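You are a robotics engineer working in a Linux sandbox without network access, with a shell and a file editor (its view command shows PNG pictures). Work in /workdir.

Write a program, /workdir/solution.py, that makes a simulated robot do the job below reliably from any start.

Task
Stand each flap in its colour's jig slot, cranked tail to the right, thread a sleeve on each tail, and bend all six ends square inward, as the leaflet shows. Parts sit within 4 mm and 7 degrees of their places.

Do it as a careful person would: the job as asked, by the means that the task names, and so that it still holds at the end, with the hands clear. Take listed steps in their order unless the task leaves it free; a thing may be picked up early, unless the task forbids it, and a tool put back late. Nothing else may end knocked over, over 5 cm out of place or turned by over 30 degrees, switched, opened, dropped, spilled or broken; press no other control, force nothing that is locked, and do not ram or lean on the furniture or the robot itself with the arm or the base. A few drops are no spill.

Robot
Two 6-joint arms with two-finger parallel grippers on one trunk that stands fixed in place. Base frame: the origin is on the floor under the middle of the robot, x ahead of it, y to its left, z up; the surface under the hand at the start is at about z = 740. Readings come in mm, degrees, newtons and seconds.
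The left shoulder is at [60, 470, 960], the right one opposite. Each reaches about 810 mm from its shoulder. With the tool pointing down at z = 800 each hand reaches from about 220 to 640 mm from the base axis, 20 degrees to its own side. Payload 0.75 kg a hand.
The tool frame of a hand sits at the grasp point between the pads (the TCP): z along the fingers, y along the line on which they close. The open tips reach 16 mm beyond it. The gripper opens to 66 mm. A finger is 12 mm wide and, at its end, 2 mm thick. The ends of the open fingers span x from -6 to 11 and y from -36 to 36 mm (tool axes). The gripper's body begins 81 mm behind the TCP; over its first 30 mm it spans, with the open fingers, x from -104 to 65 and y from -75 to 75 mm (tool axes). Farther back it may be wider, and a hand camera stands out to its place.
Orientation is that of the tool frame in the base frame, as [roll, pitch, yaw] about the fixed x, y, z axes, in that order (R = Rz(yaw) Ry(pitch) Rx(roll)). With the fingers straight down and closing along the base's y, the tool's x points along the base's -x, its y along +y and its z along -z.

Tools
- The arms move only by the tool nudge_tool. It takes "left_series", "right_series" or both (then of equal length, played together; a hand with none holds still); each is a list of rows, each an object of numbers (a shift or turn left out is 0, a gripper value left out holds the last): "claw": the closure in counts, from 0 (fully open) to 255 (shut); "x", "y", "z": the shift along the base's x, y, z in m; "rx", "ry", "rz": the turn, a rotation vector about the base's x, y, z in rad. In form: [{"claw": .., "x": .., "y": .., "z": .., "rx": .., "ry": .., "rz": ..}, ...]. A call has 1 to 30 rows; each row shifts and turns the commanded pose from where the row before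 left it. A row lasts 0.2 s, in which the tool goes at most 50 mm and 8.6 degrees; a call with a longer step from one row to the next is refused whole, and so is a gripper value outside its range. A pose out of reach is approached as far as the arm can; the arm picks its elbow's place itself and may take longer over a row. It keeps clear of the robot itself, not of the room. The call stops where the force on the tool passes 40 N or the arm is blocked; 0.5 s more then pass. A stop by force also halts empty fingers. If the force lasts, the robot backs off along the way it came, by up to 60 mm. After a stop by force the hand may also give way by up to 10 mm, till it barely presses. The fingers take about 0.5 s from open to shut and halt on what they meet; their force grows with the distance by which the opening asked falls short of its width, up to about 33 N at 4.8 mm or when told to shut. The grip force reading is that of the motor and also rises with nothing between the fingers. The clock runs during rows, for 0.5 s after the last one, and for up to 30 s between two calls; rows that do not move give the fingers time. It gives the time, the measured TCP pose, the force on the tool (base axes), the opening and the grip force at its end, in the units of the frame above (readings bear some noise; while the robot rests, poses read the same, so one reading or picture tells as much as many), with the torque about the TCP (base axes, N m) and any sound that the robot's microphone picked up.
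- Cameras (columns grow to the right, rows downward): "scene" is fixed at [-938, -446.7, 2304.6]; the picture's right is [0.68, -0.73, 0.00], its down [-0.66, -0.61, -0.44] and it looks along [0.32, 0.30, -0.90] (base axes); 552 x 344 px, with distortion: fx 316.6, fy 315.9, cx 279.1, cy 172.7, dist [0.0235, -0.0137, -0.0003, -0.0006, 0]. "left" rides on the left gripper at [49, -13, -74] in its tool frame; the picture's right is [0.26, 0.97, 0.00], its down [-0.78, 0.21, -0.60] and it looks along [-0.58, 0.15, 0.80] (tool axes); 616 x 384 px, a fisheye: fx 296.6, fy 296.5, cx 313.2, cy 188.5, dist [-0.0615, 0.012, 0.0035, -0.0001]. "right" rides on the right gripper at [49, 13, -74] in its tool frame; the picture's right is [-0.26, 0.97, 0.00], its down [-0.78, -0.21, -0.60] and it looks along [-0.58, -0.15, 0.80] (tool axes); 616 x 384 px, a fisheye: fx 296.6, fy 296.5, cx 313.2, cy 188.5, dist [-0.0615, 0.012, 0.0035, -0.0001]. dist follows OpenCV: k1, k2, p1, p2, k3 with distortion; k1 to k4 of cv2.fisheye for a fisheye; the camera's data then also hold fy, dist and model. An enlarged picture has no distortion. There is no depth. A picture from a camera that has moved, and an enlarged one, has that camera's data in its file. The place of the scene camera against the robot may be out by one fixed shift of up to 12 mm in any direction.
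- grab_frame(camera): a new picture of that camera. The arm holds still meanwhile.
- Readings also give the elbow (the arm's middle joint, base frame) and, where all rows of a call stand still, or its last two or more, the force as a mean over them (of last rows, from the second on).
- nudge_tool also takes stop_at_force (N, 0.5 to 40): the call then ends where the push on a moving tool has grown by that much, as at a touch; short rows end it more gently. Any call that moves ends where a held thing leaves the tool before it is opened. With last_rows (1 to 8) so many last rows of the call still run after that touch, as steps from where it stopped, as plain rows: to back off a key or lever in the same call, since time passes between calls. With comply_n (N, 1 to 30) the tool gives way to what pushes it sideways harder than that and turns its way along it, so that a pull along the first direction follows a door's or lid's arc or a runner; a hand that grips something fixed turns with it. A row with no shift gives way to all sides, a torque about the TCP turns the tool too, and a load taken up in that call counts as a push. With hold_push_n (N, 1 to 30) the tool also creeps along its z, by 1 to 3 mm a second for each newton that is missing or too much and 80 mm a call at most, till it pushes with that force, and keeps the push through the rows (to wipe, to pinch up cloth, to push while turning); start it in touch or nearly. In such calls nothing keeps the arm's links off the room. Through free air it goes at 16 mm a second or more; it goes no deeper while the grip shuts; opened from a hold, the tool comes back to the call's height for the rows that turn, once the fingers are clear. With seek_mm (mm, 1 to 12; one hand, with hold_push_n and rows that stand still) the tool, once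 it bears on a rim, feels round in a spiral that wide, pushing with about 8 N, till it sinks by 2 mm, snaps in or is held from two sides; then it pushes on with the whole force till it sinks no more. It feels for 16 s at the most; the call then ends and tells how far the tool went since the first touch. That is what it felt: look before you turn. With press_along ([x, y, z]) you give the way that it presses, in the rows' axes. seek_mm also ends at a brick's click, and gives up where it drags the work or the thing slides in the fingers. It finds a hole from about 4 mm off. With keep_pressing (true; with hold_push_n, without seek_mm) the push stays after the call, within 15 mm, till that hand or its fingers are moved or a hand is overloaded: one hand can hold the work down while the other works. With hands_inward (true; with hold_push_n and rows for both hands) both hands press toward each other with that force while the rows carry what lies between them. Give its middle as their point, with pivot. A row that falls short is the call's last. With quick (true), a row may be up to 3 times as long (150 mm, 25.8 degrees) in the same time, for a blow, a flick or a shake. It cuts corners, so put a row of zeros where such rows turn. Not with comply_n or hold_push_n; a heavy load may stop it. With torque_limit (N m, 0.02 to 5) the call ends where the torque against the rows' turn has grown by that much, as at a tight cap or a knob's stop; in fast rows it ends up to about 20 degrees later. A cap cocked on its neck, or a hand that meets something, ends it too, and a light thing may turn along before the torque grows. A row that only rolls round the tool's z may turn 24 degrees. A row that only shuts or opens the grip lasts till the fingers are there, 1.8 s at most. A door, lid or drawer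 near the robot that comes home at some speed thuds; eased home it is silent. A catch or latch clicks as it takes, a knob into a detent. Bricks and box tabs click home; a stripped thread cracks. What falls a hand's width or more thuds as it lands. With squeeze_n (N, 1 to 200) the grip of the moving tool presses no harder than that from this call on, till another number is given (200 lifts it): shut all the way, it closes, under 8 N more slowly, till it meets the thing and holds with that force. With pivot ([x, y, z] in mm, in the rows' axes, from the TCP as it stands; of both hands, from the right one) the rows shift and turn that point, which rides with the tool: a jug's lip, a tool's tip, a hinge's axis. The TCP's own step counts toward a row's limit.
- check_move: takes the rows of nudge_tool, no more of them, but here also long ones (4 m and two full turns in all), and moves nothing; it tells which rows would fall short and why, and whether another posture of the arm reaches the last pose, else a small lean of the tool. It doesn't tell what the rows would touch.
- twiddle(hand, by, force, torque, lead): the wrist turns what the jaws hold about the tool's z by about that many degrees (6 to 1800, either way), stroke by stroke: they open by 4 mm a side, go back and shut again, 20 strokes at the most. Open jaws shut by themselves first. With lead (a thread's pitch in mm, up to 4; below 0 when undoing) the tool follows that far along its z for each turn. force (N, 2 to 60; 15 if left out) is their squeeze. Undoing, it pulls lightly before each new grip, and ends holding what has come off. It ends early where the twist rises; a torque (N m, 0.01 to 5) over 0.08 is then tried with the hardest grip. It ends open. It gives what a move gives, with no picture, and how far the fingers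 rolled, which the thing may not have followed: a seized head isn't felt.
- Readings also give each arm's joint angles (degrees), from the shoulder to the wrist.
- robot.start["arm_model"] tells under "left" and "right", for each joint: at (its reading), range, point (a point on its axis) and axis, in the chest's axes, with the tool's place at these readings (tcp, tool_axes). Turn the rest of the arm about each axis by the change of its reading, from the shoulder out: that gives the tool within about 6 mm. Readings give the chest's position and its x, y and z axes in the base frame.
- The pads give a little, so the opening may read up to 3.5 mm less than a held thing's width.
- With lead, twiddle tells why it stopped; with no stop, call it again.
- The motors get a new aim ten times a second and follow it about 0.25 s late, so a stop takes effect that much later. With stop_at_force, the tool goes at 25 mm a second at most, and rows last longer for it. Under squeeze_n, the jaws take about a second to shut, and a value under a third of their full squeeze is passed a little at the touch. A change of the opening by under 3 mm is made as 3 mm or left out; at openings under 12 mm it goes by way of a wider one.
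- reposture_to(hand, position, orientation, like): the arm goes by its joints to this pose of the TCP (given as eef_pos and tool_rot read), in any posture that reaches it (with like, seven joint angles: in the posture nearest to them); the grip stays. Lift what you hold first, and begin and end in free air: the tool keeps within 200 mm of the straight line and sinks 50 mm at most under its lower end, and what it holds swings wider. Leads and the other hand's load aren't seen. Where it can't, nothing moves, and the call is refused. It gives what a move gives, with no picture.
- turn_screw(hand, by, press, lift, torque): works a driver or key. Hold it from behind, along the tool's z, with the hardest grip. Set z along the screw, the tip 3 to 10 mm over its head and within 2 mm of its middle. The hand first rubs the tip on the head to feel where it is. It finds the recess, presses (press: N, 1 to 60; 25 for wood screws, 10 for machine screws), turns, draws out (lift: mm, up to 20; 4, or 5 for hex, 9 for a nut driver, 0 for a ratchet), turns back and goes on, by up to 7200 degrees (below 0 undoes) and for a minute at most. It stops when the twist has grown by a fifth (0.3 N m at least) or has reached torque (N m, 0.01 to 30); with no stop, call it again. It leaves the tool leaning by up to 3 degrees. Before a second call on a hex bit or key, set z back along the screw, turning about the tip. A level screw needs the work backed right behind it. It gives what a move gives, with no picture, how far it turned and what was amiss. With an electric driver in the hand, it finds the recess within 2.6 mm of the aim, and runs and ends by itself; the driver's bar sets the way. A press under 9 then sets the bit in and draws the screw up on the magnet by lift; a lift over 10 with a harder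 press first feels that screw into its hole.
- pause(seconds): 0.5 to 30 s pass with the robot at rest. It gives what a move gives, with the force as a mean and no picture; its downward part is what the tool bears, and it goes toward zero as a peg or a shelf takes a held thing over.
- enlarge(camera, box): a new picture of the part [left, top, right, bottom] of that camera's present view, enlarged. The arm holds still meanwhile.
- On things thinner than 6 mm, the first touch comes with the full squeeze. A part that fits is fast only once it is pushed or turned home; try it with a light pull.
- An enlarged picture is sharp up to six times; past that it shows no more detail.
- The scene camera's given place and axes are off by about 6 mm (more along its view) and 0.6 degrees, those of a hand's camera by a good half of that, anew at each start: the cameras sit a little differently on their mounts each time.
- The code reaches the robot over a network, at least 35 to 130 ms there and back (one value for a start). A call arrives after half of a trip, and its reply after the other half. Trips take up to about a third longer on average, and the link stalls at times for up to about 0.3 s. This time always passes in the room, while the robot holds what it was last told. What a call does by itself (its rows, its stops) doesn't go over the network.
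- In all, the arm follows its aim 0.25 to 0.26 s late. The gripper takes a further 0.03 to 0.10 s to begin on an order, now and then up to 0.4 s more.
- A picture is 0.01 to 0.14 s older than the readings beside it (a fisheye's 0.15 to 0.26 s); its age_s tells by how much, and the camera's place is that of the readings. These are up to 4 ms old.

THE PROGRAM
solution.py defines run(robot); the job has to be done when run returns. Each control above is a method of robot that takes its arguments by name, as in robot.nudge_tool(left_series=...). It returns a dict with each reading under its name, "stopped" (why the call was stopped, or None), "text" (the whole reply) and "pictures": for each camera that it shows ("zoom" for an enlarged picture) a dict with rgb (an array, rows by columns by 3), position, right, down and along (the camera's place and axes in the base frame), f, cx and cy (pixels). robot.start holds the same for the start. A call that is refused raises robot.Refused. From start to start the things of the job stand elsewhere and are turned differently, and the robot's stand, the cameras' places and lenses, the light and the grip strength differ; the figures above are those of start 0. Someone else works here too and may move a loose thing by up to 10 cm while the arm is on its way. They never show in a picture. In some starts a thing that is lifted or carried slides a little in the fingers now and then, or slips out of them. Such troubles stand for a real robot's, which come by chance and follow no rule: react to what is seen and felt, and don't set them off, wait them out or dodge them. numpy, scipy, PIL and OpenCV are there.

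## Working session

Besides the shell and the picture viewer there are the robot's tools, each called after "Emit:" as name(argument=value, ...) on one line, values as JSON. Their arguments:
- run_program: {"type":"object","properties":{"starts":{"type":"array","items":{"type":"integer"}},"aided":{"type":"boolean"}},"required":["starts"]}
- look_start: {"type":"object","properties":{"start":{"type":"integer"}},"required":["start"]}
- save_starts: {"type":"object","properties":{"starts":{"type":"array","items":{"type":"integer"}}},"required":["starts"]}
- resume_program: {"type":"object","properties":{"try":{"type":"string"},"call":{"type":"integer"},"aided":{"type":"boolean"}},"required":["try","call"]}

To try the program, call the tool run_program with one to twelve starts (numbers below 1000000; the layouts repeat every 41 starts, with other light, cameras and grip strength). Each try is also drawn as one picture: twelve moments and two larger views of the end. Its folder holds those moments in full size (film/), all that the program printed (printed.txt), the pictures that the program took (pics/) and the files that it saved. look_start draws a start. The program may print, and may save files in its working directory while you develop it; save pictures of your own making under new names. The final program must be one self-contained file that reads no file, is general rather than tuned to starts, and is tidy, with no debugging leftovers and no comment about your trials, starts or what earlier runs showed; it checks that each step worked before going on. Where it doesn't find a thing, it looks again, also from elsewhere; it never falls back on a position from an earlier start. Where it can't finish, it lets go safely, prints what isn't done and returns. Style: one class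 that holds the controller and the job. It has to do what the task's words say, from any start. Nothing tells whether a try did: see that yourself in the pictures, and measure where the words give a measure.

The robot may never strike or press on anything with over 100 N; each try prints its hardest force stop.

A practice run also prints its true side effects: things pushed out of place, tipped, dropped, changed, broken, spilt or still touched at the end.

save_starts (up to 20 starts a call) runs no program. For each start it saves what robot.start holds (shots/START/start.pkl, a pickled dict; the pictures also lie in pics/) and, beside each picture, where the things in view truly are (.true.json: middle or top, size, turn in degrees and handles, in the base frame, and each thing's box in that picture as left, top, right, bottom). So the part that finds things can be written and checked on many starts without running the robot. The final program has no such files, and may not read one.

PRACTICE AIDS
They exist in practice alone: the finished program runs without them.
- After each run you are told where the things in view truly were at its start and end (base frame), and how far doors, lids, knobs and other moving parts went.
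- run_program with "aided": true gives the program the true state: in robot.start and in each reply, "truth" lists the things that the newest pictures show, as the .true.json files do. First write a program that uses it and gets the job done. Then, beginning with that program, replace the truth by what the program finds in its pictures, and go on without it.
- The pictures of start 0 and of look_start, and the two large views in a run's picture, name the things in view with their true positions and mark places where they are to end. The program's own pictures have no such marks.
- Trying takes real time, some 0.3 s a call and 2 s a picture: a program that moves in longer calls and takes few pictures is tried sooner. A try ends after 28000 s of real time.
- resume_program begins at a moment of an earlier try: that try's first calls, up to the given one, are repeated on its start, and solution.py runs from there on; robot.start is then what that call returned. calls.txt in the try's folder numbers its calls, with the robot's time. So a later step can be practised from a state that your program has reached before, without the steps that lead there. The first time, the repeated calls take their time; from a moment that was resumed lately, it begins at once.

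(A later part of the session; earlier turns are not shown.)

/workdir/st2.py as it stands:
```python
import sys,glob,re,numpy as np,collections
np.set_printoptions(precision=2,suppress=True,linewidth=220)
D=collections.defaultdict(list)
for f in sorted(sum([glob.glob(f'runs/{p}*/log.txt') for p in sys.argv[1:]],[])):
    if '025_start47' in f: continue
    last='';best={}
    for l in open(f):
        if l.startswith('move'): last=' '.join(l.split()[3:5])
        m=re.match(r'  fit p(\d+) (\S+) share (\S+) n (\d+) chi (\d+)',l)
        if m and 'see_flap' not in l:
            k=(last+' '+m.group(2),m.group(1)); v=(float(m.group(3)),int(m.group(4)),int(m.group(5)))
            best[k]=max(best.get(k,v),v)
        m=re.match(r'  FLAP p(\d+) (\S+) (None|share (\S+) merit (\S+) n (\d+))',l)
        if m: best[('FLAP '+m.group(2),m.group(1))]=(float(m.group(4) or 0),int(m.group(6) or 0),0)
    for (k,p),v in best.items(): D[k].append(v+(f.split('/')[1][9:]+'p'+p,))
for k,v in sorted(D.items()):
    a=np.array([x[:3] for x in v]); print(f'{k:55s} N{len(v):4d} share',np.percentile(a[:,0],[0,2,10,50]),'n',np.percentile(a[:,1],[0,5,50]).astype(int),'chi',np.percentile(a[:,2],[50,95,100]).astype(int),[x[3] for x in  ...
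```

Emit:
run_program(starts=[47,61,62,63,64,65,66,67,68,69,75,117])

```text
start 47: the program ran to its end; ended at 718 s after 469 calls; force stops 0; side effects: none; picture: runs/026_start47/film.png
truly, at the start (base frame, mm): green leaf flap middle [485.0, 138.0, 820.0], turned 0.0 degrees; barrel sleeve middle [480.0, -460.0, 775.0], turned -90.0 degrees; white leaf flap middle [485.0, 73.0, 820.0], turned 0.0 degrees; barrel sleeve middle [480.0, -520.0, 775.0], turned -90.0 degrees; black leaf flap middle [485.0, 203.0, 820.0], turned 0.0 degrees; barrel sleeve middle [480.0, -580.0, 775.0], turned -90.0 degrees; white flap leg end middle [440.0, 76.0, 880.0], turned to 0.0 degrees (shut -110.0, open 110.0); green flap tail end middle [530.0, 141.0, 898.0], turned to 0.0 degrees (shut -110.0, open 110.0); flap work board middle [480.0, -190.0, 760.0], turned -90.0 degrees; flap jig middle [510.0, -190.0, 781.0], turned -90.0 degrees
truly, at the end (base frame, mm): green leaf flap middle [511.0, -64.0, 836.0], turned -90.0 degrees; barrel sleeve middle [512.0, -109.0, 872.0], turned -129.0 degrees; white leaf flap middle [508.0, -194.0, 836.0], turned -90.0 degrees; black leaf flap middle [513.0, -324.0, 836.0], turned -90.0 degrees; barrel sleeve middle [514.0, -369.0, 872.0], turned -133.0 degrees; white flap leg end middle [505.0, -165.0, 880.0], turned to 90.8 degrees (shut -110.0, open 110.0); green flap tail end middle [512.0, -93.0, 898.0], turned to 89.3 degrees (shut -110.0, open 110.0); flap jig middle [510.0, -190.0, 781.0], turned -90.0 degrees; flap work board middle [480.0, -190.0, 760.0], turned -90.0 degrees; green flap leg end middle [511.0, -35.0, 880.0], turned to 89.5 degrees (shut -110.0, open 110.0)
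truly, parts that move: white flap leg end turns from -110 (shut) to 110 (open) degrees: 0 at the start, 0 to 90.8 on the way, 90.8 at the end; green flap tail end turns from -110 (shut) to 110 (open) degrees: 0 at the start, 0 to 89.3 on the way, 89.3 at the end; black flap leg end turns from -110 (shut) to 110 (open) degrees: -0 at the start, -0 to 90 on the way, 90 at the end; green flap leg end turns from -110 (shut) to 110 (open) degrees: -0 at the start, -0 to 89.5 on the way, 89.5 at the end; black flap tail end turns from -110 (shut) to 110 (open) degrees: 0 at the start, 0 to 89.3 on the way, 89.3 at the end; white flap tail end turns from -110 (shut) to 110 (open) degrees: -0 at the start, -0 to 88.8 on the way, 88.8 at the end

start 61: the program ran to its end; ended at 750 s after 544 calls; force stops 0; side effects: none; picture: runs/026_start61/film.png
truly, at the start (base frame, mm): green leaf flap middle [485.0, 138.0, 820.0], turned 0.0 degrees; white leaf flap middle [485.0, 73.0, 820.0], turned 0.0 degrees; black leaf flap middle [485.0, 203.0, 820.0], turned 0.0 degrees; black flap leg end middle [440.0, 205.0, 880.0], turned to -0.0 degrees (shut -110.0, open 110.0); green flap leg end middle [440.0, 140.0, 880.0], turned to -0.0 degrees (shut -110.0, open 110.0); black flap tail end middle [530.0, 206.0, 898.0], turned to 0.0 degrees (shut -110.0, open 110.0); green flap tail end middle [530.0, 141.0, 898.0], turned to 0.0 degrees (shut -110.0, open 110.0); flap work board middle [480.0, -190.0, 760.0], turned -90.0 degrees; flap jig middle [510.0, -190.0, 781.0], turned -90.0 degrees
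truly, at the end (base frame, mm): green leaf flap middle [508.0, -64.0, 836.0], turned -90.0 degrees; barrel sleeve middle [506.0, -109.0, 872.0], turned -123.0 degrees; white leaf flap middle [508.0, -195.0, 836.0], turned -90.0 degrees; black leaf flap middle [508.0, -324.0, 836.0], turned -90.0 degrees; barrel sleeve middle [506.0, -369.0, 872.0], turned -140.0 degrees; black flap tail end middle [505.0, -353.0, 898.0], turned to 90.4 degrees (shut -110.0, open 110.0); black flap leg end middle [506.0, -295.0, 880.0], turned to 89.9 degrees (shut -110.0, open 110.0); white flap leg end middle [506.0, -166.0, 880.0], turned to 88.8 degrees (shut -110.0, open 110.0); green flap tail end middle [505.0, -93.0, 898.0], turned to 88.2 degrees (shut -110.0, open 110.0); flap jig middle [510.0, -189.0, 781.0], turned -90.0 degrees; flap work board middle [480.0, -190.0, 760.0], turned -90.0 degrees; green flap leg end middle [506.0, -35.0, 881.0], turned to 87.6 degrees (shut -110.0, open 110.0)
truly, parts that move: black flap leg end turns from -110 (shut) to 110 (open) degrees: -0 at the start, -0 to 89.9 on the way, 89.9 at the end; green flap leg end turns from -110 (shut) to 110 (open) degrees: -0 at the start, -0 to 87.6 on the way, 87.6 at the end; black flap tail end turns from -110 (shut) to 110 (open) degrees: 0 at the start, 0 to 90.4 on the way, 90.4 at the end; green flap tail end turns from -110 (shut) to 110 (open) degrees: 0 at the start, 0 to 88.2 on the way, 88.2 at the end; white flap leg end turns from -110 (shut) to 110 (open) degrees: 0 at the start, 0 to 88.8 on the way, 88.8 at the end; white flap tail end turns from -110 (shut) to 110 (open) degrees: -0 at the start, -0 to 88.8 on the way, 88.8 at the end
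TROUBLE c182 p87 stand_flap>insert_flap: a flap does not go into its slot

start 62: the program ran to its end; ended at 651 s after 414 calls; force stops 0; side effects: none; picture: runs/026_start62/film.png
truly, at the start (base frame, mm): green leaf flap middle [485.0, 138.0, 820.0], turned 0.0 degrees; white leaf flap middle [485.0, 73.0, 820.0], turned 0.0 degrees; black leaf flap middle [485.0, 203.0, 820.0], turned 0.0 degrees; green flap tail end middle [530.0, 141.0, 898.0], turned to 0.0 degrees (shut -110.0, open 110.0); flap jig middle [510.0, -190.0, 781.0], turned -90.0 degrees; flap work board middle [480.0, -190.0, 760.0], turned -90.0 degrees
truly, at the end (base frame, mm): green leaf flap middle [508.0, -65.0, 836.0], turned -90.0 degrees; barrel sleeve middle [507.0, -110.0, 872.0], turned -122.0 degrees; white leaf flap middle [512.0, -194.0, 836.0], turned -90.0 degrees; black leaf flap middle [508.0, -324.0, 836.0], turned -90.0 degrees; barrel sleeve middle [506.0, -369.0, 872.0], turned -137.0 degrees; white flap leg end middle [515.0, -165.0, 880.0], turned to 91.1 degrees (shut -110.0, open 110.0); green flap tail end middle [507.0, -94.0, 898.0], turned to 88.1 degrees (shut -110.0, open 110.0); flap jig middle [510.0, -190.0, 781.0], turned -90.0 degrees; flap work board middle [480.0, -190.0, 760.0], turned -90.0 degrees; green flap leg end middle [507.0, -36.0, 880.0], turned to 90.0 degrees (shut -110.0, open 110.0)
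truly, parts that move: green flap tail end turns from -110 (shut) to 110 (open) degrees: 0 at the start, 0 to 88.1 on the way, 88.1 at the end; black flap leg end turns from -110 (shut) to 110 (open) degrees: -0 at the start, -0 to 91.8 on the way, 91.8 at the end; green flap leg end turns from -110 (shut) to 110 (open) degrees: -0 at the start, -0 to 90 on the way, 90 at the end; black flap tail end turns from -110 (shut) to 110 (open) degrees: 0 at the start, 0 to 89.7 on the way, 89.7 at the end; white flap leg end turns from -110 (shut) to 110 (open) degrees: 0 at the start, 0 to 91.1 on the way, 91.1 at the end; white flap tail end turns from -110 (shut) to 110 (open) degrees: -0 at the start, -0 to 90 on the way, 90 at the end

start 63: the program ran to its end; ended at 739 s after 520 calls; force stops 0; side effects: none; picture: runs/026_start63/film.png
truly, at the start (base frame, mm): green leaf flap middle [435.0, 88.0, 820.0], turned 0.0 degrees; barrel sleeve middle [430.0, -510.0, 775.0], turned -90.0 degrees; white leaf flap middle [435.0, 23.0, 820.0], turned 0.0 degrees; barrel sleeve middle [430.0, -570.0, 775.0], turned -90.0 degrees; black leaf flap middle [435.0, 153.0, 820.0], turned 0.0 degrees; barrel sleeve middle [430.0, -630.0, 775.0], turned -90.0 degrees; black flap leg end middle [390.0, 155.0, 880.0], turned to -0.0 degrees (shut -110.0, open 110.0); green flap leg end middle [390.0, 90.0, 880.0], turned to -0.0 degrees (shut -110.0, open 110.0); black flap tail end middle [480.0, 156.0, 898.0], turned to 0.0 degrees (shut -110.0, open 110.0); green flap tail end middle [480.0, 91.0, 898.0], turned to 0.0 degrees (shut -110.0, open 110.0); white flap leg end middle [390.0, 25.0, 880.0], turned to 0.0 degrees (shut -110.0, open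 110.0); flap jig middle [460.0, -240.0, 781.0], turned -90.0 degrees; flap work board middle [430.0, -240.0, 760.0], turned -90.0 degrees
truly, at the end (base frame, mm): green leaf flap middle [459.0, -114.0, 836.0], turned -90.0 degrees; barrel sleeve middle [457.0, -159.0, 872.0], turned -115.0 degrees; white leaf flap middle [458.0, -244.0, 836.0], turned -90.0 degrees; barrel sleeve middle [456.0, -288.0, 872.0], turned -122.0 degrees; black leaf flap middle [463.0, -374.0, 836.0], turned -90.0 degrees; barrel sleeve middle [465.0, -419.0, 872.0], turned -131.0 degrees; black flap tail end middle [466.0, -403.0, 897.0], turned to 91.4 degrees (shut -110.0, open 110.0); black flap leg end middle [465.0, -345.0, 880.0], turned to 90.7 degrees (shut -110.0, open 110.0); white flap leg end middle [456.0, -215.0, 880.0], turned to 91.2 degrees (shut -110.0, open 110.0); green flap tail end middle [456.0, -143.0, 898.0], turned to 88.7 degrees (shut -110.0, open 110.0); green flap leg end middle [457.0, -85.0, 880.0], turned to 90.8 degrees (shut -110.0, open 110.0); flap jig middle [461.0, -239.0, 781.0], turned -90.0 degrees; flap work board middle [430.0, -240.0, 760.0], turned -90.0 degrees
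truly, parts that move: black flap leg end turns from -110 (shut) to 110 (open) degrees: -0 at the start, -0 to 90.7 on the way, 90.7 at the end; green flap leg end turns from -110 (shut) to 110 (open) degrees: -0 at the start, -0 to 90.8 on the way, 90.8 at the end; black flap tail end turns from -110 (shut) to 110 (open) degrees: 0 at the start, 0 to 91.4 on the way, 91.4 at the end; green flap tail end turns from -110 (shut) to 110 (open) degrees: 0 at the start, 0 to 88.7 on the way, 88.7 at the end; white flap leg end turns from -110 (shut) to 110 (open) degrees: 0 at the start, 0 to 91.2 on the way, 91.2 at the end; white flap tail end turns from -110 (shut) to 110 (open) degrees: -0 at the start, -0 to 90.1 on the way, 90.1 at the end
TROUBLE c181 p88 stand_flap>insert_flap: a flap does not go into its slot

start 64: the program ran to its end; ended at 598 s after 403 calls; force stops 0; side effects: none; picture: runs/026_start64/film.png
truly, at the start (base frame, mm): green leaf flap middle [435.0, 88.0, 820.0], turned 0.0 degrees; barrel sleeve middle [430.0, -510.0, 775.0], turned -90.0 degrees; white leaf flap middle [435.0, 23.0, 820.0], turned 0.0 degrees; barrel sleeve middle [430.0, -570.0, 775.0], turned -90.0 degrees; black leaf flap middle [435.0, 153.0, 820.0], turned 0.0 degrees; barrel sleeve middle [430.0, -630.0, 775.0], turned -90.0 degrees; black flap leg end middle [390.0, 155.0, 880.0], turned to -0.0 degrees (shut -110.0, open 110.0); green flap leg end middle [390.0, 90.0, 880.0], turned to -0.0 degrees (shut -110.0, open 110.0); white flap leg end middle [390.0, 25.0, 880.0], turned to 0.0 degrees (shut -110.0, open 110.0); flap jig middle [460.0, -240.0, 781.0], turned -90.0 degrees; flap work board middle [430.0, -240.0, 760.0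], turned -90.0 degrees
truly, at the end (base frame, mm): green leaf flap middle [458.0, -115.0, 836.0], turned -90.0 degrees; barrel sleeve middle [456.0, -160.0, 872.0], turned -125.0 degrees; white leaf flap middle [462.0, -244.0, 836.0], turned -90.0 degrees; barrel sleeve middle [464.0, -289.0, 872.0], turned -124.0 degrees; black leaf flap middle [459.0, -374.0, 836.0], turned -90.0 degrees; barrel sleeve middle [459.0, -419.0, 872.0], turned -131.0 degrees; black flap leg end middle [459.0, -345.0, 880.0], turned to 91.5 degrees (shut -110.0, open 110.0); white flap leg end middle [465.0, -215.0, 880.0], turned to 90.8 degrees (shut -110.0, open 110.0); green flap tail end middle [455.0, -144.0, 898.0], turned to 87.9 degrees (shut -110.0, open 110.0); green flap leg end middle [456.0, -86.0, 880.0], turned to 89.8 degrees (shut -110.0, open 110.0); flap jig middle [460.0, -240.0, 781.0], turned -90.0 degrees; flap work board middle [430.0, -240.0, 760.0], turned -90.0 degrees
truly, parts that move: black flap leg end turns from -110 (shut) to 110 (open) degrees: -0 at the start, -0 to 91.5 on the way, 91.5 at the end; green flap leg end turns from -110 (shut) to 110 (open) degrees: -0 at the start, -0 to 89.8 on the way, 89.8 at the end; white flap leg end turns from -110 (shut) to 110 (open) degrees: 0 at the start, 0 to 90.8 on the way, 90.8 at the end; black flap tail end turns from -110 (shut) to 110 (open) degrees: 0 at the start, 0 to 90.9 on the way, 90.9 at the end; green flap tail end turns from -110 (shut) to 110 (open) degrees: 0 at the start, 0 to 87.9 on the way, 87.9 at the end; white flap tail end turns from -110 (shut) to 110 (open) degrees: -0 at the start, -0 to 88.9 on the way, 88.9 at the end

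start 65: the program ran to its end; ended at 609 s after 421 calls; force stops 0; side effects: none; picture: runs/026_start65/film.png
truly, at the start (base frame, mm): green leaf flap middle [435.0, 88.0, 820.0], turned 0.0 degrees; barrel sleeve middle [430.0, -510.0, 775.0], turned -90.0 degrees; white leaf flap middle [435.0, 23.0, 820.0], turned 0.0 degrees; barrel sleeve middle [430.0, -570.0, 775.0], turned -90.0 degrees; black leaf flap middle [435.0, 153.0, 820.0], turned 0.0 degrees; barrel sleeve middle [430.0, -630.0, 775.0], turned -90.0 degrees; green flap leg end middle [390.0, 90.0, 880.0], turned to -0.0 degrees (shut -110.0, open 110.0); white flap leg end middle [390.0, 25.0, 880.0], turned to 0.0 degrees (shut -110.0, open 110.0); flap jig middle [460.0, -240.0, 781.0], turned -90.0 degrees; flap work board middle [430.0, -240.0, 760.0], turned -90.0 degrees; green flap tail end middle [480.0, 91.0, 898.0], turned to 0.0 degrees (shut -110.0, open 110.0); flap batch leaflet middle [740.0, -343.0, 873.0], turned -83.0 degrees
truly, at the end (base frame, mm): green leaf flap middle [459.0, -115.0, 836.0], turned -90.0 degrees; barrel sleeve middle [459.0, -160.0, 872.0], turned -119.0 degrees; white leaf flap middle [462.0, -245.0, 836.0], turned -90.0 degrees; barrel sleeve middle [464.0, -289.0, 872.0], turned -123.0 degrees; black leaf flap middle [462.0, -374.0, 836.0], turned -90.0 degrees; barrel sleeve middle [464.0, -419.0, 872.0], turned -132.0 degrees; black flap tail end middle [466.0, -403.0, 898.0], turned to 89.9 degrees (shut -110.0, open 110.0); black flap leg end middle [465.0, -345.0, 880.0], turned to 91.0 degrees (shut -110.0, open 110.0); white flap leg end middle [465.0, -216.0, 880.0], turned to 89.1 degrees (shut -110.0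, open 110.0); green flap tail end middle [459.0, -144.0, 898.0], turned to 88.3 degrees (shut -110.0, open 110.0); green flap leg end middle [459.0, -86.0, 880.0], turned to 90.2 degrees (shut -110.0, open 110.0); flap jig middle [460.0, -240.0, 781.0], turned -90.0 degrees; flap work board middle [430.0, -240.0, 760.0], turned -90.0 degrees
truly, parts that move: green flap leg end turns from -110 (shut) to 110 (open) degrees: -0 at the start, -0 to 90.2 on the way, 90.2 at the end; white flap leg end turns from -110 (shut) to 110 (open) degrees: 0 at the start, 0 to 89.1 on the way, 89.1 at the end; green flap tail end turns from -110 (shut) to 110 (open) degrees: 0 at the start, 0 to 88.3 on the way, 88.3 at the end; black flap leg end turns from -110 (shut) to 110 (open) degrees: -0 at the start, -0 to 91 on the way, 91 at the end; black flap tail end turns from -110 (shut) to 110 (open) degrees: 0 at the start, 0 to 89.9 on the way, 89.9 at the end; white flap tail end turns from -110 (shut) to 110 (open) degrees: -0 at the start, -0 to 88.6 on the way, 88.6 at the end

start 66: the program ran to its end; ended at 654 s after 476 calls; force stops 0; side effects: none; picture: runs/026_start66/film.png
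truly, at the start (base frame, mm): green leaf flap middle [485.0, 138.0, 820.0], turned 0.0 degrees; barrel sleeve middle [480.0, -460.0, 775.0], turned -90.0 degrees; white leaf flap middle [485.0, 73.0, 820.0], turned 0.0 degrees; barrel sleeve middle [480.0, -520.0, 775.0], turned -90.0 degrees; black leaf flap middle [485.0, 203.0, 820.0], turned 0.0 degrees; barrel sleeve middle [480.0, -580.0, 775.0], turned -90.0 degrees; green flap leg end middle [440.0, 140.0, 880.0], turned to -0.0 degrees (shut -110.0, open 110.0); white flap leg end middle [440.0, 75.0, 880.0], turned to 0.0 degrees (shut -110.0, open 110.0); black flap leg end middle [440.0, 205.0, 880.0], turned to -0.0 degrees (shut -110.0, open 110.0); green flap tail end middle [530.0, 141.0, 898.0], turned to 0.0 degrees (shut -110.0, open 110.0); flap jig middle [510.0, -190.0, 781.0], turned -90.0 degrees; flap work board middle [480.0, -190.0, 760.0], turned -90.0 degrees
truly, at the end (base frame, mm): green leaf flap middle [508.0, -64.0, 836.0], turned -90.0 degrees; barrel sleeve middle [506.0, -109.0, 872.0], turned -122.0 degrees; white leaf flap middle [512.0, -194.0, 836.0], turned -90.0 degrees; black leaf flap middle [508.0, -324.0, 836.0], turned -90.0 degrees; barrel sleeve middle [506.0, -369.0, 872.0], turned -135.0 degrees; white flap leg end middle [515.0, -165.0, 880.0], turned to 90.4 degrees (shut -110.0, open 110.0); green flap tail end middle [504.0, -93.0, 898.0], turned to 88.8 degrees (shut -110.0, open 110.0); flap jig middle [510.0, -190.0, 781.0], turned -90.0 degrees; flap work board middle [480.0, -190.0, 760.0], turned -90.0 degrees; green flap leg end middle [505.0, -35.0, 880.0], turned to 90.4 degrees (shut -110.0, open 110.0)
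truly, parts that move: green flap leg end turns from -110 (shut) to 110 (open) degrees: -0 at the start, -0 to 90.4 on the way, 90.4 at the end; white flap leg end turns from -110 (shut) to 110 (open) degrees: 0 at the start, 0 to 90.4 on the way, 90.4 at the end; black flap leg end turns from -110 (shut) to 110 (open) degrees: -0 at the start, -0 to 91.9 on the way, 91.9 at the end; green flap tail end turns from -110 (shut) to 110 (open) degrees: 0 at the start, 0 to 88.8 on the way, 88.8 at the end; black flap tail end turns from -110 (shut) to 110 (open) degrees: 0 at the start, 0 to 90.4 on the way, 90.4 at the end; white flap tail end turns from -110 (shut) to 110 (open) degrees: -0 at the start, -0 to 89.2 on the way, 89.2 at the end

start 67: the program ran to its end; ended at 634 s after 434 calls; force stops 0; side effects: none; picture: runs/026_start67/film.png
truly, at the start (base frame, mm): green leaf flap middle [435.0, 88.0, 820.0], turned 0.0 degrees; barrel sleeve middle [430.0, -510.0, 775.0], turned -90.0 degrees; white leaf flap middle [435.0, 23.0, 820.0], turned 0.0 degrees; barrel sleeve middle [430.0, -570.0, 775.0], turned -90.0 degrees; black leaf flap middle [435.0, 153.0, 820.0], turned 0.0 degrees; barrel sleeve middle [430.0, -630.0, 775.0], turned -90.0 degrees; black flap leg end middle [390.0, 156.0, 880.0], turned to -0.0 degrees (shut -110.0, open 110.0); black flap tail end middle [480.0, 156.0, 898.0], turned to 0.0 degrees (shut -110.0, open 110.0); green flap leg end middle [390.0, 91.0, 880.0], turned to -0.0 degrees (shut -110.0, open 110.0); white flap leg end middle [390.0, 26.0, 880.0], turned to 0.0 degrees (shut -110.0, open 110.0); flap jig middle [460.0, -240.0, 781.0], turned -90.0 degrees; flap work board middle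 [430.0, -240.0, 760.0], turned -90.0 degrees
truly, at the end (base frame, mm): green leaf flap middle [458.0, -114.0, 836.0], turned -90.0 degrees; barrel sleeve middle [456.0, -159.0, 872.0], turned -118.0 degrees; white leaf flap middle [463.0, -244.0, 836.0], turned -90.0 degrees; barrel sleeve middle [465.0, -289.0, 872.0], turned -128.0 degrees; black leaf flap middle [459.0, -374.0, 836.0], turned -90.0 degrees; barrel sleeve middle [458.0, -419.0, 872.0], turned -159.0 degrees; black flap tail end middle [458.0, -404.0, 897.0], turned to 92.4 degrees (shut -110.0, open 110.0); black flap leg end middle [458.0, -345.0, 880.0], turned to 91.0 degrees (shut -110.0, open 110.0); white flap leg end middle [465.0, -215.0, 880.0], turned to 90.2 degrees (shut -110.0, open 110.0); green flap tail end middle [455.0, -143.0, 898.0], turned to 88.7 degrees (shut -110.0, open 110.0); flap jig middle [460.0, -240.0, 781.0], turned -90.0 degrees; green flap leg end middle [456.0, -85.0, 880.0], turned to 91.1 degrees (shut -110.0, open 110.0); flap work board middle [430.0, -240.0, 760.0], turned -90.0 degrees
truly, parts that move: black flap leg end turns from -110 (shut) to 110 (open) degrees: -0 at the start, -0 to 91 on the way, 91 at the end; black flap tail end turns from -110 (shut) to 110 (open) degrees: 0 at the start, 0 to 92.4 on the way, 92.4 at the end; green flap leg end turns from -110 (shut) to 110 (open) degrees: -0 at the start, -0 to 91.1 on the way, 91.1 at the end; white flap leg end turns from -110 (shut) to 110 (open) degrees: 0 at the start, 0 to 90.2 on the way, 90.2 at the end; green flap tail end turns from -110 (shut) to 110 (open) degrees: 0 at the start, 0 to 88.7 on the way, 88.7 at the end; white flap tail end turns from -110 (shut) to 110 (open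) degrees: -0 at the start, -0 to 89.6 on the way, 89.6 at the end

start 68: the program ran to its end; ended at 641 s after 446 calls; force stops 0; side effects: none; picture: runs/026_start68/film.png
truly, at the start (base frame, mm): green leaf flap middle [435.0, 88.0, 820.0], turned 0.0 degrees; barrel sleeve middle [430.0, -510.0, 775.0], turned -90.0 degrees; white leaf flap middle [435.0, 23.0, 820.0], turned 0.0 degrees; barrel sleeve middle [430.0, -570.0, 775.0], turned -90.0 degrees; black leaf flap middle [435.0, 153.0, 820.0], turned 0.0 degrees; barrel sleeve middle [430.0, -630.0, 775.0], turned -90.0 degrees; black flap leg end middle [390.0, 155.0, 880.0], turned to -0.0 degrees (shut -110.0, open 110.0); green flap leg end middle [390.0, 90.0, 880.0], turned to -0.0 degrees (shut -110.0, open 110.0); white flap leg end middle [390.0, 25.0, 880.0], turned to 0.0 degrees (shut -110.0, open 110.0); flap jig middle [460.0, -240.0, 781.0], turned -90.0 degrees; flap work board middle [430.0, -240.0, 760.0], turned -90.0 degrees
truly, at the end (base frame, mm): green leaf flap middle [463.0, -115.0, 836.0], turned -90.0 degrees; barrel sleeve middle [465.0, -160.0, 872.0], turned -122.0 degrees; white leaf flap middle [458.0, -244.0, 836.0], turned -90.0 degrees; barrel sleeve middle [456.0, -289.0, 872.0], turned -141.0 degrees; black leaf flap middle [459.0, -374.0, 836.0], turned -90.0 degrees; barrel sleeve middle [459.0, -419.0, 872.0], turned -128.0 degrees; black flap leg end middle [459.0, -345.0, 879.0], turned to 91.9 degrees (shut -110.0, open 110.0); white flap leg end middle [456.0, -215.0, 879.0], turned to 91.5 degrees (shut -110.0, open 110.0); green flap tail end middle [466.0, -144.0, 898.0], turned to 90.4 degrees (shut -110.0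, open 110.0); flap jig middle [460.0, -240.0, 781.0], turned -90.0 degrees; green flap leg end middle [465.0, -86.0, 880.0], turned to 90.3 degrees (shut -110.0, open 110.0); flap work board middle [430.0, -240.0, 760.0], turned -90.0 degrees
truly, parts that move: black flap leg end turns from -110 (shut) to 110 (open) degrees: -0 at the start, -0 to 91.9 on the way, 91.9 at the end; green flap leg end turns from -110 (shut) to 110 (open) degrees: -0 at the start, -0 to 90.3 on the way, 90.3 at the end; white flap leg end turns from -110 (shut) to 110 (open) degrees: 0 at the start, 0 to 91.5 on the way, 91.5 at the end; black flap tail end turns from -110 (shut) to 110 (open) degrees: 0 at the start, 0 to 91 on the way, 91 at the end; green flap tail end turns from -110 (shut) to 110 (open) degrees: 0 at the start, 0 to 90.4 on the way, 90.4 at the end; white flap tail end turns from -110 (shut) to 110 (open) degrees: -0 at the start, -0 to 91.1 on the way, 91.1 at the end

start 69: the program ran to its end; ended at 594 s after 398 calls; force stops 0; side effects: none; picture: runs/026_start69/film.png
truly, at the start (base frame, mm): green leaf flap middle [435.0, 38.0, 820.0], turned 0.0 degrees; barrel sleeve middle [430.0, -560.0, 775.0], turned -90.0 degrees; white leaf flap middle [435.0, -27.0, 820.0], turned 0.0 degrees; barrel sleeve middle [430.0, -620.0, 775.0], turned -90.0 degrees; black leaf flap middle [435.0, 103.0, 820.0], turned 0.0 degrees; barrel sleeve middle [430.0, -680.0, 775.0], turned -90.0 degrees; black flap leg end middle [390.0, 105.0, 880.0], turned to -0.0 degrees (shut -110.0, open 110.0); green flap leg end middle [390.0, 40.0, 880.0], turned to -0.0 degrees (shut -110.0, open 110.0); black flap tail end middle [480.0,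 106.0, 898.0], turned to 0.0 degrees (shut -110.0, open 110.0); white flap leg end middle [390.0, -25.0, 880.0], turned to 0.0 degrees (shut -110.0, open 110.0); green flap tail end middle [480.0, 41.0, 898.0], turned to 0.0 degrees (shut -110.0, open 110.0); flap jig middle [460.0, -290.0, 781.0], turned -90.0 degrees; flap work board middle [430.0, -290.0, 760.0], turned -90.0 degrees
truly, at the end (base frame, mm): green leaf flap middle [458.0, -164.0, 836.0], turned -90.0 degrees; barrel sleeve middle [456.0, -209.0, 872.0], turned -117.0 degrees; white leaf flap middle [462.0, -294.0, 836.0], turned -90.0 degrees; barrel sleeve middle [464.0, -339.0, 872.0], turned -124.0 degrees; black leaf flap middle [462.0, -424.0, 836.0], turned -90.0 degrees; white flap tail end middle [466.0, -323.0, 897.0], turned to 91.2 degrees (shut -110.0, open 110.0); white flap leg end middle [465.0, -265.0, 880.0], turned to 90.9 degrees (shut -110.0, open 110.0); black flap leg end middle [465.0, -395.0, 880.0], turned to 91.1 degrees (shut -110.0, open 110.0); green flap tail end middle [454.0, -193.0, 898.0], turned to 90.2 degrees (shut -110.0, open 110.0); black flap tail end middle [466.0, -453.0, 897.0], turned to 92.0 degrees (shut -110.0, open 110.0); green flap leg end middle [455.0, -135.0, 880.0], turned to 90.4 degrees (shut -110.0, open 110.0); flap jig middle [460.0, -290.0, 781.0], turned -90.0 degrees; flap work board middle [430.0, -290.0, 760.0], turned -90.0 degrees
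truly, parts that move: black flap leg end turns from -110 (shut) to 110 (open) degrees: -0 at the start, -0 to 91.1 on the way, 91.1 at the end; green flap leg end turns from -110 (shut) to 110 (open) degrees: -0 at the start, -0 to 90.4 on the way, 90.4 at the end; black flap tail end turns from -110 (shut) to 110 (open) degrees: 0 at the start, 0 to 92 on the way, 92 at the end; white flap leg end turns from -110 (shut) to 110 (open) degrees: 0 at the start, 0 to 90.9 on the way, 90.9 at the end; green flap tail end turns from -110 (shut) to 110 (open) degrees: 0 at the start, 0 to 90.2 on the way, 90.2 at the end; white flap tail end turns from -110 (shut) to 110 (open) degrees: -0 at the start, -0 to 91.2 on the way, 91.2 at the end

start 75: the program ran to its end; ended at 623 s after 420 calls; force stops 0; side effects: none; picture: runs/026_start75/film.png
truly, at the start (base frame, mm): green leaf flap middle [435.0, -12.0, 820.0], turned 0.0 degrees; barrel sleeve middle [430.0, -610.0, 775.0], turned -90.0 degrees; white leaf flap middle [435.0, -77.0, 820.0], turned 0.0 degrees; barrel sleeve middle [430.0, -670.0, 775.0], turned -90.0 degrees; black leaf flap middle [435.0, 53.0, 820.0], turned 0.0 degrees; barrel sleeve middle [430.0, -730.0, 775.0], turned -90.0 degrees; black flap leg end middle [390.0, 55.0, 880.0], turned to -0.0 degrees (shut -110.0, open 110.0); green flap leg end middle [390.0, -10.0, 880.0], turned to -0.0 degrees (shut -110.0, open 110.0); black flap tail end middle [480.0, 56.0, 898.0], turned to 0.0 degrees (shut -110.0, open 110.0); white flap leg end middle [390.0, -75.0, 880.0], turned to 0.0 degrees (shut -110.0, open 110.0); flap jig middle [460.0, -340.0, 781.0], turned -90.0 degrees; white flap tail end middle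 [480.0, -74.0, 898.0], turned to -0.0 degrees (shut -110.0, open 110.0); flap work board middle [430.0, -340.0, 760.0], turned -90.0 degrees; flap batch leaflet middle [739.0, -382.0, 873.0], turned -82.0 degrees
truly, at the end (base frame, mm): green leaf flap middle [459.0, -214.0, 836.0], turned -90.0 degrees; barrel sleeve middle [459.0, -259.0, 872.0], turned -111.0 degrees; white leaf flap middle [462.0, -344.0, 836.0], turned -90.0 degrees; barrel sleeve middle [464.0, -389.0, 872.0], turned -134.0 degrees; black leaf flap middle [462.0, -474.0, 836.0], turned -90.0 degrees; white flap tail end middle [466.0, -373.0, 898.0], turned to 89.3 degrees (shut -110.0, open 110.0); green flap tail end middle [459.0, -243.0, 898.0], turned to 88.9 degrees (shut -110.0, open 110.0); white flap leg end middle [465.0, -315.0, 879.0], turned to 91.8 degrees (shut -110.0, open 110.0); black flap leg end middle [465.0, -445.0, 880.0], turned to 90.9 degrees (shut -110.0, open 110.0); green flap leg end middle [459.0, -185.0, 880.0], turned to 91.4 degrees (shut -110.0, open 110.0); black flap tail end middle [466.0, -503.0, 897.0], turned to 91.6 degrees (shut -110.0, open 110.0); flap jig middle [460.0, -340.0, 781.0], turned -90.0 degrees; flap work board middle [430.0, -340.0, 760.0], turned -90.0 degrees
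truly, parts that move: black flap leg end turns from -110 (shut) to 110 (open) degrees: -0 at the start, -0 to 90.9 on the way, 90.9 at the end; green flap leg end turns from -110 (shut) to 110 (open) degrees: -0 at the start, -0 to 91.4 on the way, 91.4 at the end; black flap tail end turns from -110 (shut) to 110 (open) degrees: 0 at the start, 0 to 91.6 on the way, 91.6 at the end; white flap leg end turns from -110 (shut) to 110 (open) degrees: 0 at the start, 0 to 91.8 on the way, 91.8 at the end; white flap tail end turns from -110 (shut) to 110 (open) degrees: -0 at the start, -0 to 89.3 on the way, 89.3 at the end; green flap tail end turns from -110 (shut) to 110 (open) degrees: 0 at the start, 0 to 88.9 on the way, 88.9 at the end

start 117: the program ran to its end; ended at 612 s after 417 calls; force stops 0; side effects: none; picture: runs/026_start117/film.png
truly, at the start (base frame, mm): green leaf flap middle [535.0, 188.0, 820.0], turned 0.0 degrees; white leaf flap middle [535.0, 123.0, 820.0], turned 0.0 degrees; black leaf flap middle [535.0, 253.0, 820.0], turned 0.0 degrees; barrel sleeve middle [530.0, -530.0, 775.0], turned -90.0 degrees; black flap leg end middle [490.0, 256.0, 880.0], turned to -0.0 degrees (shut -110.0, open 110.0); black flap tail end middle [580.0, 256.0, 898.0], turned to 0.0 degrees (shut -110.0, open 110.0); green flap tail end middle [580.0, 191.0, 898.0], turned to 0.0 degrees (shut -110.0, open 110.0); flap work board middle [530.0, -140.0, 760.0], turned -90.0 degrees; flap jig middle [560.0, -140.0, 781.0], turned -90.0 degrees
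truly, at the end (base frame, mm): green leaf flap middle [558.0, -14.0, 836.0], turned -90.0 degrees; barrel sleeve middle [556.0, -59.0, 872.0], turned -124.0 degrees; white leaf flap middle [558.0, -145.0, 836.0], turned -90.0 degrees; black leaf flap middle [558.0, -275.0, 836.0], turned -90.0 degrees; barrel sleeve middle [556.0, -320.0, 872.0], turned -137.0 degrees; black flap tail end middle [555.0, -304.0, 898.0], turned to 90.1 degrees (shut -110.0, open 110.0); black flap leg end middle [555.0, -246.0, 880.0], turned to 90.7 degrees (shut -110.0, open 110.0); green flap tail end middle [555.0, -43.0, 898.0], turned to 89.1 degrees (shut -110.0, open 110.0); flap jig middle [560.0, -140.0, 781.0], turned -90.0 degrees; flap work board middle [530.0, -140.0, 760.0], turned -90.0 degrees; green flap leg end middle [556.0, 15.0, 880.0], turned to 89.0 degrees (shut -110.0, open 110.0)
truly, parts that move: black flap leg end turns from -110 (shut) to 110 (open) degrees: -0 at the start, -0 to 90.7 on the way, 90.7 at the end; black flap tail end turns from -110 (shut) to 110 (open) degrees: 0 at the start, 0 to 90.1 on the way, 90.1 at the end; green flap tail end turns from -110 (shut) to 110 (open) degrees: 0 at the start, 0 to 89.1 on the way, 89.1 at the end; white flap leg end turns from -110 (shut) to 110 (open) degrees: 0 at the start, 0 to 91.5 on the way, 91.5 at the end; green flap leg end turns from -110 (shut) to 110 (open) degrees: -0 at the start, -0 to 89 on the way, 89 at the end; white flap tail end turns from -110 (shut) to 110 (open) degrees: -0 at the start, -0 to 89.8 on the way, 89.8 at the end
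```

```bash
cd /workdir; python st.py 026; python st2.py 026
```

```text
026_start117 ho n21 max [2.8 2.2 1. ] watch n11 max [5.7 0.9 3.8 6.6] [[-29, -269], [-28, -329], [-29, -388]] dips 7 bends 0 stops 0
026_start47 ho n21 max [4.6 1.7 1.6] watch n11 max [6.2 0.6 5.  8.5] [[-32, -268], [-29, -328], [-29, -390]] dips 8 bends 0 stops 0
026_start61 ho n21 max [2.8 1.5 1.2] watch n36 max [6.  1.2 5.1 8.6] [[-29, -269], [-29, -330], [-29, -389]] dips 15 bends 0 stops 0
026_start62 ho n21 max [2.8 1.3 0.9] watch n9 max [1.  0.7 0.5 0.6] [[-27, -270], [-29, -328], [-29, -389]] dips 6 bends 0 stops 0
026_start63 ho n21 max [3.8 1.8 0.8] watch n35 max [4.2 0.8 3.2 5.4] [[-30, -269], [-28, -328], [-28, -387]] dips 14 bends 0 stops 0
026_start64 ho n21 max [2.3 1.8 2.7] watch n10 max [1.6 0.8 0.6 0.4] [[-29, -268], [-28, -330], [-28, -389]] dips 6 bends 0 stops 0
026_start65 ho n21 max [3.7 1.3 1.1] watch n13 max [5.7 1.  4.9 6.8] [[-32, -268], [-29, -328], [-28, -388]] dips 7 bends 0 stops 0
026_start66 ho n21 max [3.6 2.3 1.2] watch n14 max [5.6 0.6 3.6 6. ] [[-30, -269], [-28, -328], [-26, -390]] dips 11 bends 0 stops 0
026_start67 ho n21 max [4.6 3.8 2.2] watch n16 max [5.1 1.  3.7 6.4] [[-29, -269], [-28, -329], [-27, -390]] dips 8 bends 0 stops 0
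026_start68 ho n21 max [3.9 2.  1.9] watch n15 max [6.4 0.5 4.9 8.4] [[-28, -269], [-29, -330], [-28, -388]] dips 8 bends 0 stops 0
026_start69 ho n21 max [2.7 1.8 1.1] watch n11 max [1.6 0.7 1.1 0.6] [[-29, -270], [-27, -328], [-26, -388]] dips 6 bends 0 stops 0
026_start75 ho n21 max [3.8 1.6 0.8] watch n12 max [5.4 0.9 4.1 7.1] [[-30, -270], [-28, -328], [-28, -389]] dips 7 bends 0 stops 0
FLAP flap_colour                                        N  36 share [0.72 0.74 0.79 0.83] n [155 157 164] chi [0 0 0] ['75p18', '75p16']
FLAP hand_over                                          N 108 share [0.71 0.74 0.76 0.82] n [198 199 217] chi [0 0 0] ['68p23', '62p42']
FLAP inspect_flap                                       N  36 share [0.7  0.7  0.74 0.79] n [167 167 167] chi [0 0 0] ['47p81', '75p82']
FLAP is_square                                          N 189 share [0.7  0.75 0.77 0.82] n [ 83  92 120] chi [0 0 0] ['117p153', '62p147']
FLAP pick_flap                                          N  72 share [0.75 0.76 0.8  0.86] n [160 164 166] chi [0 0 0] ['75p41', '75p64']
FLAP see_held_flap                                      N 160 share [0.   0.   0.65 0.77] n [ 0 25 64] chi [0 0 0] ['61p59', '61p68']
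FLAP see_tail                                           N 156 share [0.59 0.62 0.66 0.74] n [ 42  69 111] chi [0 0 0] ['69p127', '64p123']
FLAP watch_held_flap                                    N 193 share [0.58 0.65 0.68 0.74] n [167 167 193] chi [0 0 0] ['61p69', '61p41']
left face_slot fit_furniture<orient                     N  76 share [0.71 0.72 0.76 0.83] n [214 221 665] chi [ 1  7 17] ['75p46', '75p71']
left park calibrate_mount<prepare                       N  24 share [0.86 0.89 0.94 0.97] n [118 119 133] chi [ 2  9 18] ['75p1', '117p0']
left pick_flap fit_furniture<orient                     N  72 share [0.75 0.78 0.81 0.89] n [195 227 586] chi [1 3 8] ['75p40', '47p46']
left tour fit_furniture<orient                          N  60 share [0.77 0.77 0.84 0.89] n [559 623 941] chi [ 1  8 12] ['75p14', '75p15']
right bend_end fit_furniture<orient                     N 117 share [0.58 0.62 0.68 0.82] n [263 279 408] chi [1 3 5] ['62p153', '62p134']
right dip fit_furniture<orient                          N 103 share [0.75 0.79 0.82 0.85] n [ 55  81 297] chi [ 1  9 50] ['117p77', '117p33']
right dip fit_sleeve<see_held_sleeve                    N  42 share [0.63 0.65 0.7  0.71] n [142 142 142] chi [0 0 0] ['69p93', '61p154']
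right find_jig fit_furniture<find_jig                   N  12 share [0.86 0.86 0.87 0.9 ] n [1368 1370 1402] chi [ 1 10 14] ['62p4', '64p4']
right find_sleeve fit_furniture<orient                  N  36 share [0.86 0.86 0.88 0.9 ] n [343 346 440] chi [1 3 6] ['75p83', '75p121']
right find_sleeve fit_sleeve<find_sleeve                N  36 share [0.59 0.6  0.62 0.69] n [163 163 163] chi [ 0 19 19] ['61p178', '62p115']
right insert_flap fit_furniture<orient                  N  99 share [0.68 0.7  0.78 0.84] n [246 259 389] chi [ 1  4 16] ['117p26', '47p26']
right label_colours fit_furniture<orient                N  12 share [0.9  0.9  0.91 0.92] n [1120 1122 1156] chi [1 2 4] ['62p9', '117p9']
right park calibrate_mount<prepare                      N  24 share [0.93 0.93 0.94 0.98] n [118 119 131] chi [1 4 6] ['117p3', '62p3']
right pick_sleeve fit_furniture<orient                  N  72 share [0.61 0.61 0.7  0.79] n [156 160 264] chi [1 3 6] ['117p124', '75p87']
right pick_sleeve fit_sleeve<see_held_sleeve            N  36 share [0.65 0.66 0.69 0.73] n [142 142 142] chi [0 0 1] ['69p84', '69p103']
right pick_sleeve fit_sleeve<see_sleeve                 N  72 share [0.74 0.75 0.79 0.82] n [151 151 154] chi [0 3 4] ['75p105', '62p117']
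right thread_sleeve fit_furniture<orient                N 114 share [0.75 0.8  0.84 0.89] n [ 45  62 176] chi [ 1  4 23] ['75p112', '66p163']
right thread_sleeve fit_sleeve<see_held_sleeve          N  78 share [0.63 0.66 0.69 0.72] n [142 142 144] chi [0 0 0] ['69p90', '69p87']
right thread_sleeve fit_sleeve<see_sleeve               N  36 share [0.62 0.63 0.65 0.68] n [160 162 163] chi [0 1 3] ['62p132', '61p201']
right tour fit_furniture<orient                         N  48 share [0.84 0.84 0.88 0.91] n [740 745 884] chi [1 5 8] ['117p7', '62p7']
```

```bash
cd /workdir && cat > st3.py <<'EOF'
import re,glob,sys,numpy as np
for f in sorted(glob.glob(f'runs/{sys.argv[1]}*/log.txt')):
    L=[l for l in open(f) if l.startswith(('WATCH','DIP','STATE'))]
    out=[]
    for a,l in zip(['']+L,L):
        if l.startswith('WATCH'):
            s,i=[np.array(x.split(),float) for x in re.findall(r'\[(.*?)\]',l)]
            out.append(('|' if i[2]>50 else 'd' if a.startswith('DIP') else 'c' if i[2]>17 else 's')+f'{s[0]:.1f}/{i[0]:.1f}'+(f'^{i[2]:.0f}' if i[2]<17 and not a.startswith('DIP') else ''))
    print(f.split('/')[1][9:],*out[:22])
EOF
python st3.py 026; grep -E "WATCH|DIP|^move|STATE" runs/026_start63/log.txt | awk '/WATCH/{f=1} f' | cut -c1-175 | sed -n 1,30p
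```

```text
117 |-0.4/-0.8 d-1.2/0.1 s-0.1/-0.8^4 |1.1/-0.6 d-1.8/-1.1 s-0.5/-0.6^2 |0.8/1.3 d-1.0/-0.3 s-5.7/-2.6^8 d0.2/0.1 s-0.7/-0.5^1
47 |0.4/2.3 d-0.3/-0.3 s-6.2/-4.2^8 d-1.4/-0.9 s-0.5/-1.2^1 |-0.7/-0.5 d-0.7/0.4 s0.4/-0.3^1 |0.5/-0.3 d-1.2/-0.4 s-0.2/-0.5^1
61 |4.8/7.2 d-1.2/-0.5 s-6.0/-4.5^9 d-1.6/-0.3 s-0.5/-1.7^14 d0.8/2.2 c-0.8/-1.0 s1.4/-0.0^12 d-1.2/0.9 s0.3/0.1^12 d-0.2/1.6 c-0.7/-1.9 c0.1/-2.0 c0.1/-1.6 s0.6/-1.4^13 d0.4/2.9 c-2.0/-2.3 c0.1/-0.7 s1.0/0.2^12 d0.1/1.6 c0.4/1.7 c0.3/0.2
62 |0.9/1.4 d0.0/0.8 s-0.8/-0.7^0 |-0.5/0.4 d-1.0/0.2 s0.3/0.4^0 |0.3/0.8 d-0.8/-0.3 s-0.2/-0.7^-0
63 |4.1/4.4 d0.6/1.8 c-0.3/0.5 s-4.2/-1.6^10 d-0.6/-0.1 s-2.2/-0.7^11 d-0.4/1.7 c0.2/-1.4 c0.2/-0.0 s-0.8/-2.1^13 d-0.0/1.3 c-0.3/-0.1 s0.8/0.8^12 d-0.7/0.9 s-0.0/0.4^12 d-0.9/1.9 c-0.1/0.1 s0.3/0.4^11 d-0.0/2.3 c-0.0/0.4 s-0.3/0.3^12 d0.1/2.4
64 |-0.1/1.0 d-0.3/0.4 s-0.5/-0.5^0 |-0.0/-0.3 d-0.9/-0.9 s0.3/-0.3^0 |0.4/0.0 d-1.6/-1.6 c-0.2/-0.5 s0.3/-0.1^0
65 |0.1/1.4 d-0.4/-0.4 s-0.3/-1.1^0 |-0.1/1.3 d-0.9/0.3 s0.7/1.2^0 |1.0/2.5 d-0.7/-0.8 s-5.7/-2.0^7 d-1.4/-1.6 c1.1/1.3 c-0.2/-1.2 s-1.4/0.0^2
66 |-0.1/1.5 d0.5/2.1 c0.5/1.3 c-0.4/-0.5 s-5.6/-3.2^9 d0.6/0.7 s0.6/1.2^-0 |-0.5/0.2 d0.2/1.5 c0.3/0.4 s0.1/0.3^-0 |-0.4/1.2 d-1.2/-1.2 s-0.1/0.2^1
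67 |2.1/1.3 d-0.2/1.4 c0.6/0.2 s-5.1/-1.7^6 d-0.8/1.7 c1.0/-0.5 s-3.5/-2.6^9 d-0.8/0.4 s-0.1/0.5^-1 |0.7/0.8 d-0.5/-0.4 s0.4/-0.5^0 |-0.1/-0.3 d-0.4/-1.4 c0.1/-0.2 s0.0/0.7^0
68 |1.4/3.1 d-0.4/0.9 s-0.4/-0.8^0 |1.6/1.5 d-0.5/0.9 s-6.4/-2.2^8 d-0.1/0.0 s-1.1/-0.2^11 d-0.6/0.5 s0.7/0.7^1 |0.3/1.6 d-1.7/-2.6 c0.1/-1.2 c-0.2/-0.1 s1.0/0.1^1
69 |1.5/0.7 d-0.3/0.2 s-0.3/0.4^0 |-0.7/0.8 d-0.3/-0.0 s0.5/0.5^0 |-0.1/1.0 d-1.6/-2.3 c1.4/2.3 c-0.0/-0.3 s-0.4/-0.4^0
75 |0.5/1.6 d0.1/0.1 s0.2/0.3^1 |-0.0/1.4 d0.0/-1.1 s-5.4/-2.8^8 d-0.9/-0.6 s-0.0/-0.1^1 |2.7/2.0 d-1.3/-2.2 c-0.1/0.3 s0.7/1.6^-1
WATCH [ 4.1  0.3  0.5  0.3 -0.8 -0.2] in slot [ 4.4  0.7 64.6  0.1 -0.9 -0.2]
move c74 t110 right insert_flap at [ -0.4 108.5  86.9] err [-0.5 -1.8 -1.8] q [  26.   31.   97.   59.   49. -107.] dq [-0.17  0.14 -0.   -0.4   0.27  0.24] F [-0.9, -1.1, 0.5
move c77 t112 right take_aim at [  2.8 111.1  89.6] err [0.3 0.1 0.3] q [  26.   31.   97.   61.   48. -107.] dq [-0.    0.   -0.05  0.02  0.    0.21] F [0.6, 0.3, 0.1] w 0.6
move c78 t114 right dip at [  0.8 108.4  73.7] err [ 1.3 -1.1  1.4] q [  26.   32.   97.   61.   48. -106.] dq [-0.18 -0.16  0.01  0.03 -0.01  0.1 ] F [-0.8, -0.5, 1.2] w 0.6
DIP from [2.73 1.31 9.68] aimed [0.18 0.15 0.13] after [ 0.89 -1.22 -1.13] depth -6.48
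WATCH [ 0.6 -0.1 -0.3  0.7  0.2  0. ] in slot [ 1.8 -1.1 22.8 -1.5 -0.1 -1.4]
move c82 t116 right insert_flap at [ -0.9 110.3  71.7] err [-0.9 -0.7 -0.4] q [  26.   32.   98.   61.   47. -110.] dq [-0.03 -0.1   0.26  0.04 -0.03  0.09] F [0.3, 0.1, 1.2] 
WATCH [-0.3 -0.1 -0.1  0.3  0.1  0.1] in slot [ 0.5 -1.2 20.5  0.1  0.   0. ]
move c84 t118 right insert_flap at [  1.3 107.9  57.9] err [ 1.3 -3.   6.7] q [  25.   34.   98.   63.   47. -113.] dq [-0.59 -0.69 -0.   -0.25  0.99  0.5 ] F [-4.2, -6.4, 6.3
WATCH [-4.2 -0.8  3.2 -0.5  5.4  0.3] in slot [-1.6  0.3 10.  -0.8  5.9  0.2]
move c86 t121 right insert_flap at [  0.8 112.5  88.3] err [0.8 1.6 0.3] q [ 28.  30.  94.  51.  48. -98.] dq [ 0.11  0.16 -0.27  0.13 -0.08 -0.19] F [3.5, 2.3, 0.1] w 0.6
move c89 t122 right take_aim at [  2.1 112.3  88. ] err [0.  0.4 0.1] q [ 28.  30.  94.  51.  47. -98.] dq [ 0.02  0.03 -0.04  0.09  0.01 -0.11] F [2.0, 1.1, -1.2] w 0.6
move c90 t124 right dip at [ -0.6 110.4  70.7] err [ 0.4 -0.4 -1.1] q [ 28.  32.  94.  51.  47. -98.] dq [-0.04  0.11  0.04  0.07 -0.15 -0.2 ] F [0.9, 1.0, 0.2] w 0.6
DIP from [2.22 1.55 8.49] aimed [0.11 0.5  0.38] after [0.87 0.19 0.14] depth -9.07
WATCH [-0.6 -0.1  0.1  0.5  1.  -0. ] in slot [-0.1 -1.4 20.7 -0.5  0.3 -0.2]
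move c94 t128 right insert_flap at [  1.2 109.1  60.1] err [ 1.1 -2.   9.8] q [  27.   33.   95.   53.   46. -102.] dq [-0.47 -1.08  0.   -0.19  1.05  0.52] F [-7.5, -9.1, 10.
WATCH [-2.2 -0.8  1.4 -0.3  2.7  0.9] in slot [-0.7  0.2 11.4 -0.3  3.3  0.8]
move c96 t132 right insert_flap at [ -0.3 112.6  89.6] err [-0.5  1.6  1.7] q [ 29.  30.  93.  45.  48. -92.] dq [ 0.18 -0.24  0.15  0.24 -0.26 -0.14] F [1.4, 0.3, -0.6] w 0.6
move c99 t134 right take_aim at [  3.4 112.2  89.8] err [1.2 0.  0.2] q [ 29.  30.  93.  45.  47. -92.] dq [-0.02 -0.01 -0.    0.09 -0.29  0.02] F [2.7, 1.5, 0.4] w 0.6
move c100 t135 right take_aim at [  2.1 111.7  89.3] err [-0.2 -0.5 -0.5] q [ 29.  30.  93.  44.  47. -92.] dq [ 0.03 -0.    0.   -0.32 -0.02  0.16] F [0.9, 0.1, 0.7] w 0.6
move c101 t137 right dip at [ -0.5 109.7  72.3] err [ 0.6 -0.3  0.6] q [ 29.  32.  93.  44.  47. -92.] dq [-0.04 -0.05 -0.07 -0.15  0.01  0.24] F [0.1, 0.1, -0.6] w 0.6
DIP from [2.52 0.71 9.9 ] aimed [-0.11 -0.67 -0.46] after [ 0.32 -1.19 -0.81] depth -7.35
WATCH [-0.4  0.5 -0.   0.5  0.   0. ] in slot [ 1.7 -0.9 22.1 -0.5 -0.9 -0.4]
move c105 t140 right insert_flap at [  0.2 112.2  73. ] err [0.  1.5 2.1] q [ 29.  32.  93.  46.  46. -94.] dq [ 0.11 -0.04 -0.36 -0.14  0.34 -0.03] F [0.8, -0.2, 0.5] w 0.6
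WATCH [ 0.2 -0.2 -0.   0.1  0.1  0.2] in slot [-1.4 -0.2 23.1  0.2  0.2  0.6]
move c107 t144 right insert_flap at [ -0.1 111.1  70.5] err [-0.3  0.2 -0.5] q [ 29.  32.  94.  46.  46. -94.] dq [ 0.07 -0.08  0.27  0.19 -0.37  0.13] F [-0.8, -0.3, 0.5] w 0
WATCH [ 0.2 -0.  -0.   0.2 -0.2  0.2] in slot [-0.  -0.2 20.5  0.2 -0.1 -0.1]
move c109 t147 right insert_flap at [  1.7 111.2  62.6] err [ 1.5  0.2 12.6] q [ 28.  33.  94.  49.  46. -97.] dq [-0.54 -1.07 -0.24  0.81  1.46  0.23] F [-8.9, -9.5, 13.9] w 
WATCH [-0.8 -0.3  0.1 -0.4  0.5  0.4] in slot [-2.1  0.9 13.3 -0.8  1.8  0.1]
move c111 t151 right insert_flap at [  0.3 110.4  87.1] err [ 0.1 -0.2 -1. ] q [ 29.  30.  92.  44.  48. -91.] dq [-0.06  0.29 -0.37 -0.23  0.45  0.13] F [-0.7, -0.6, -0.4] w 
```

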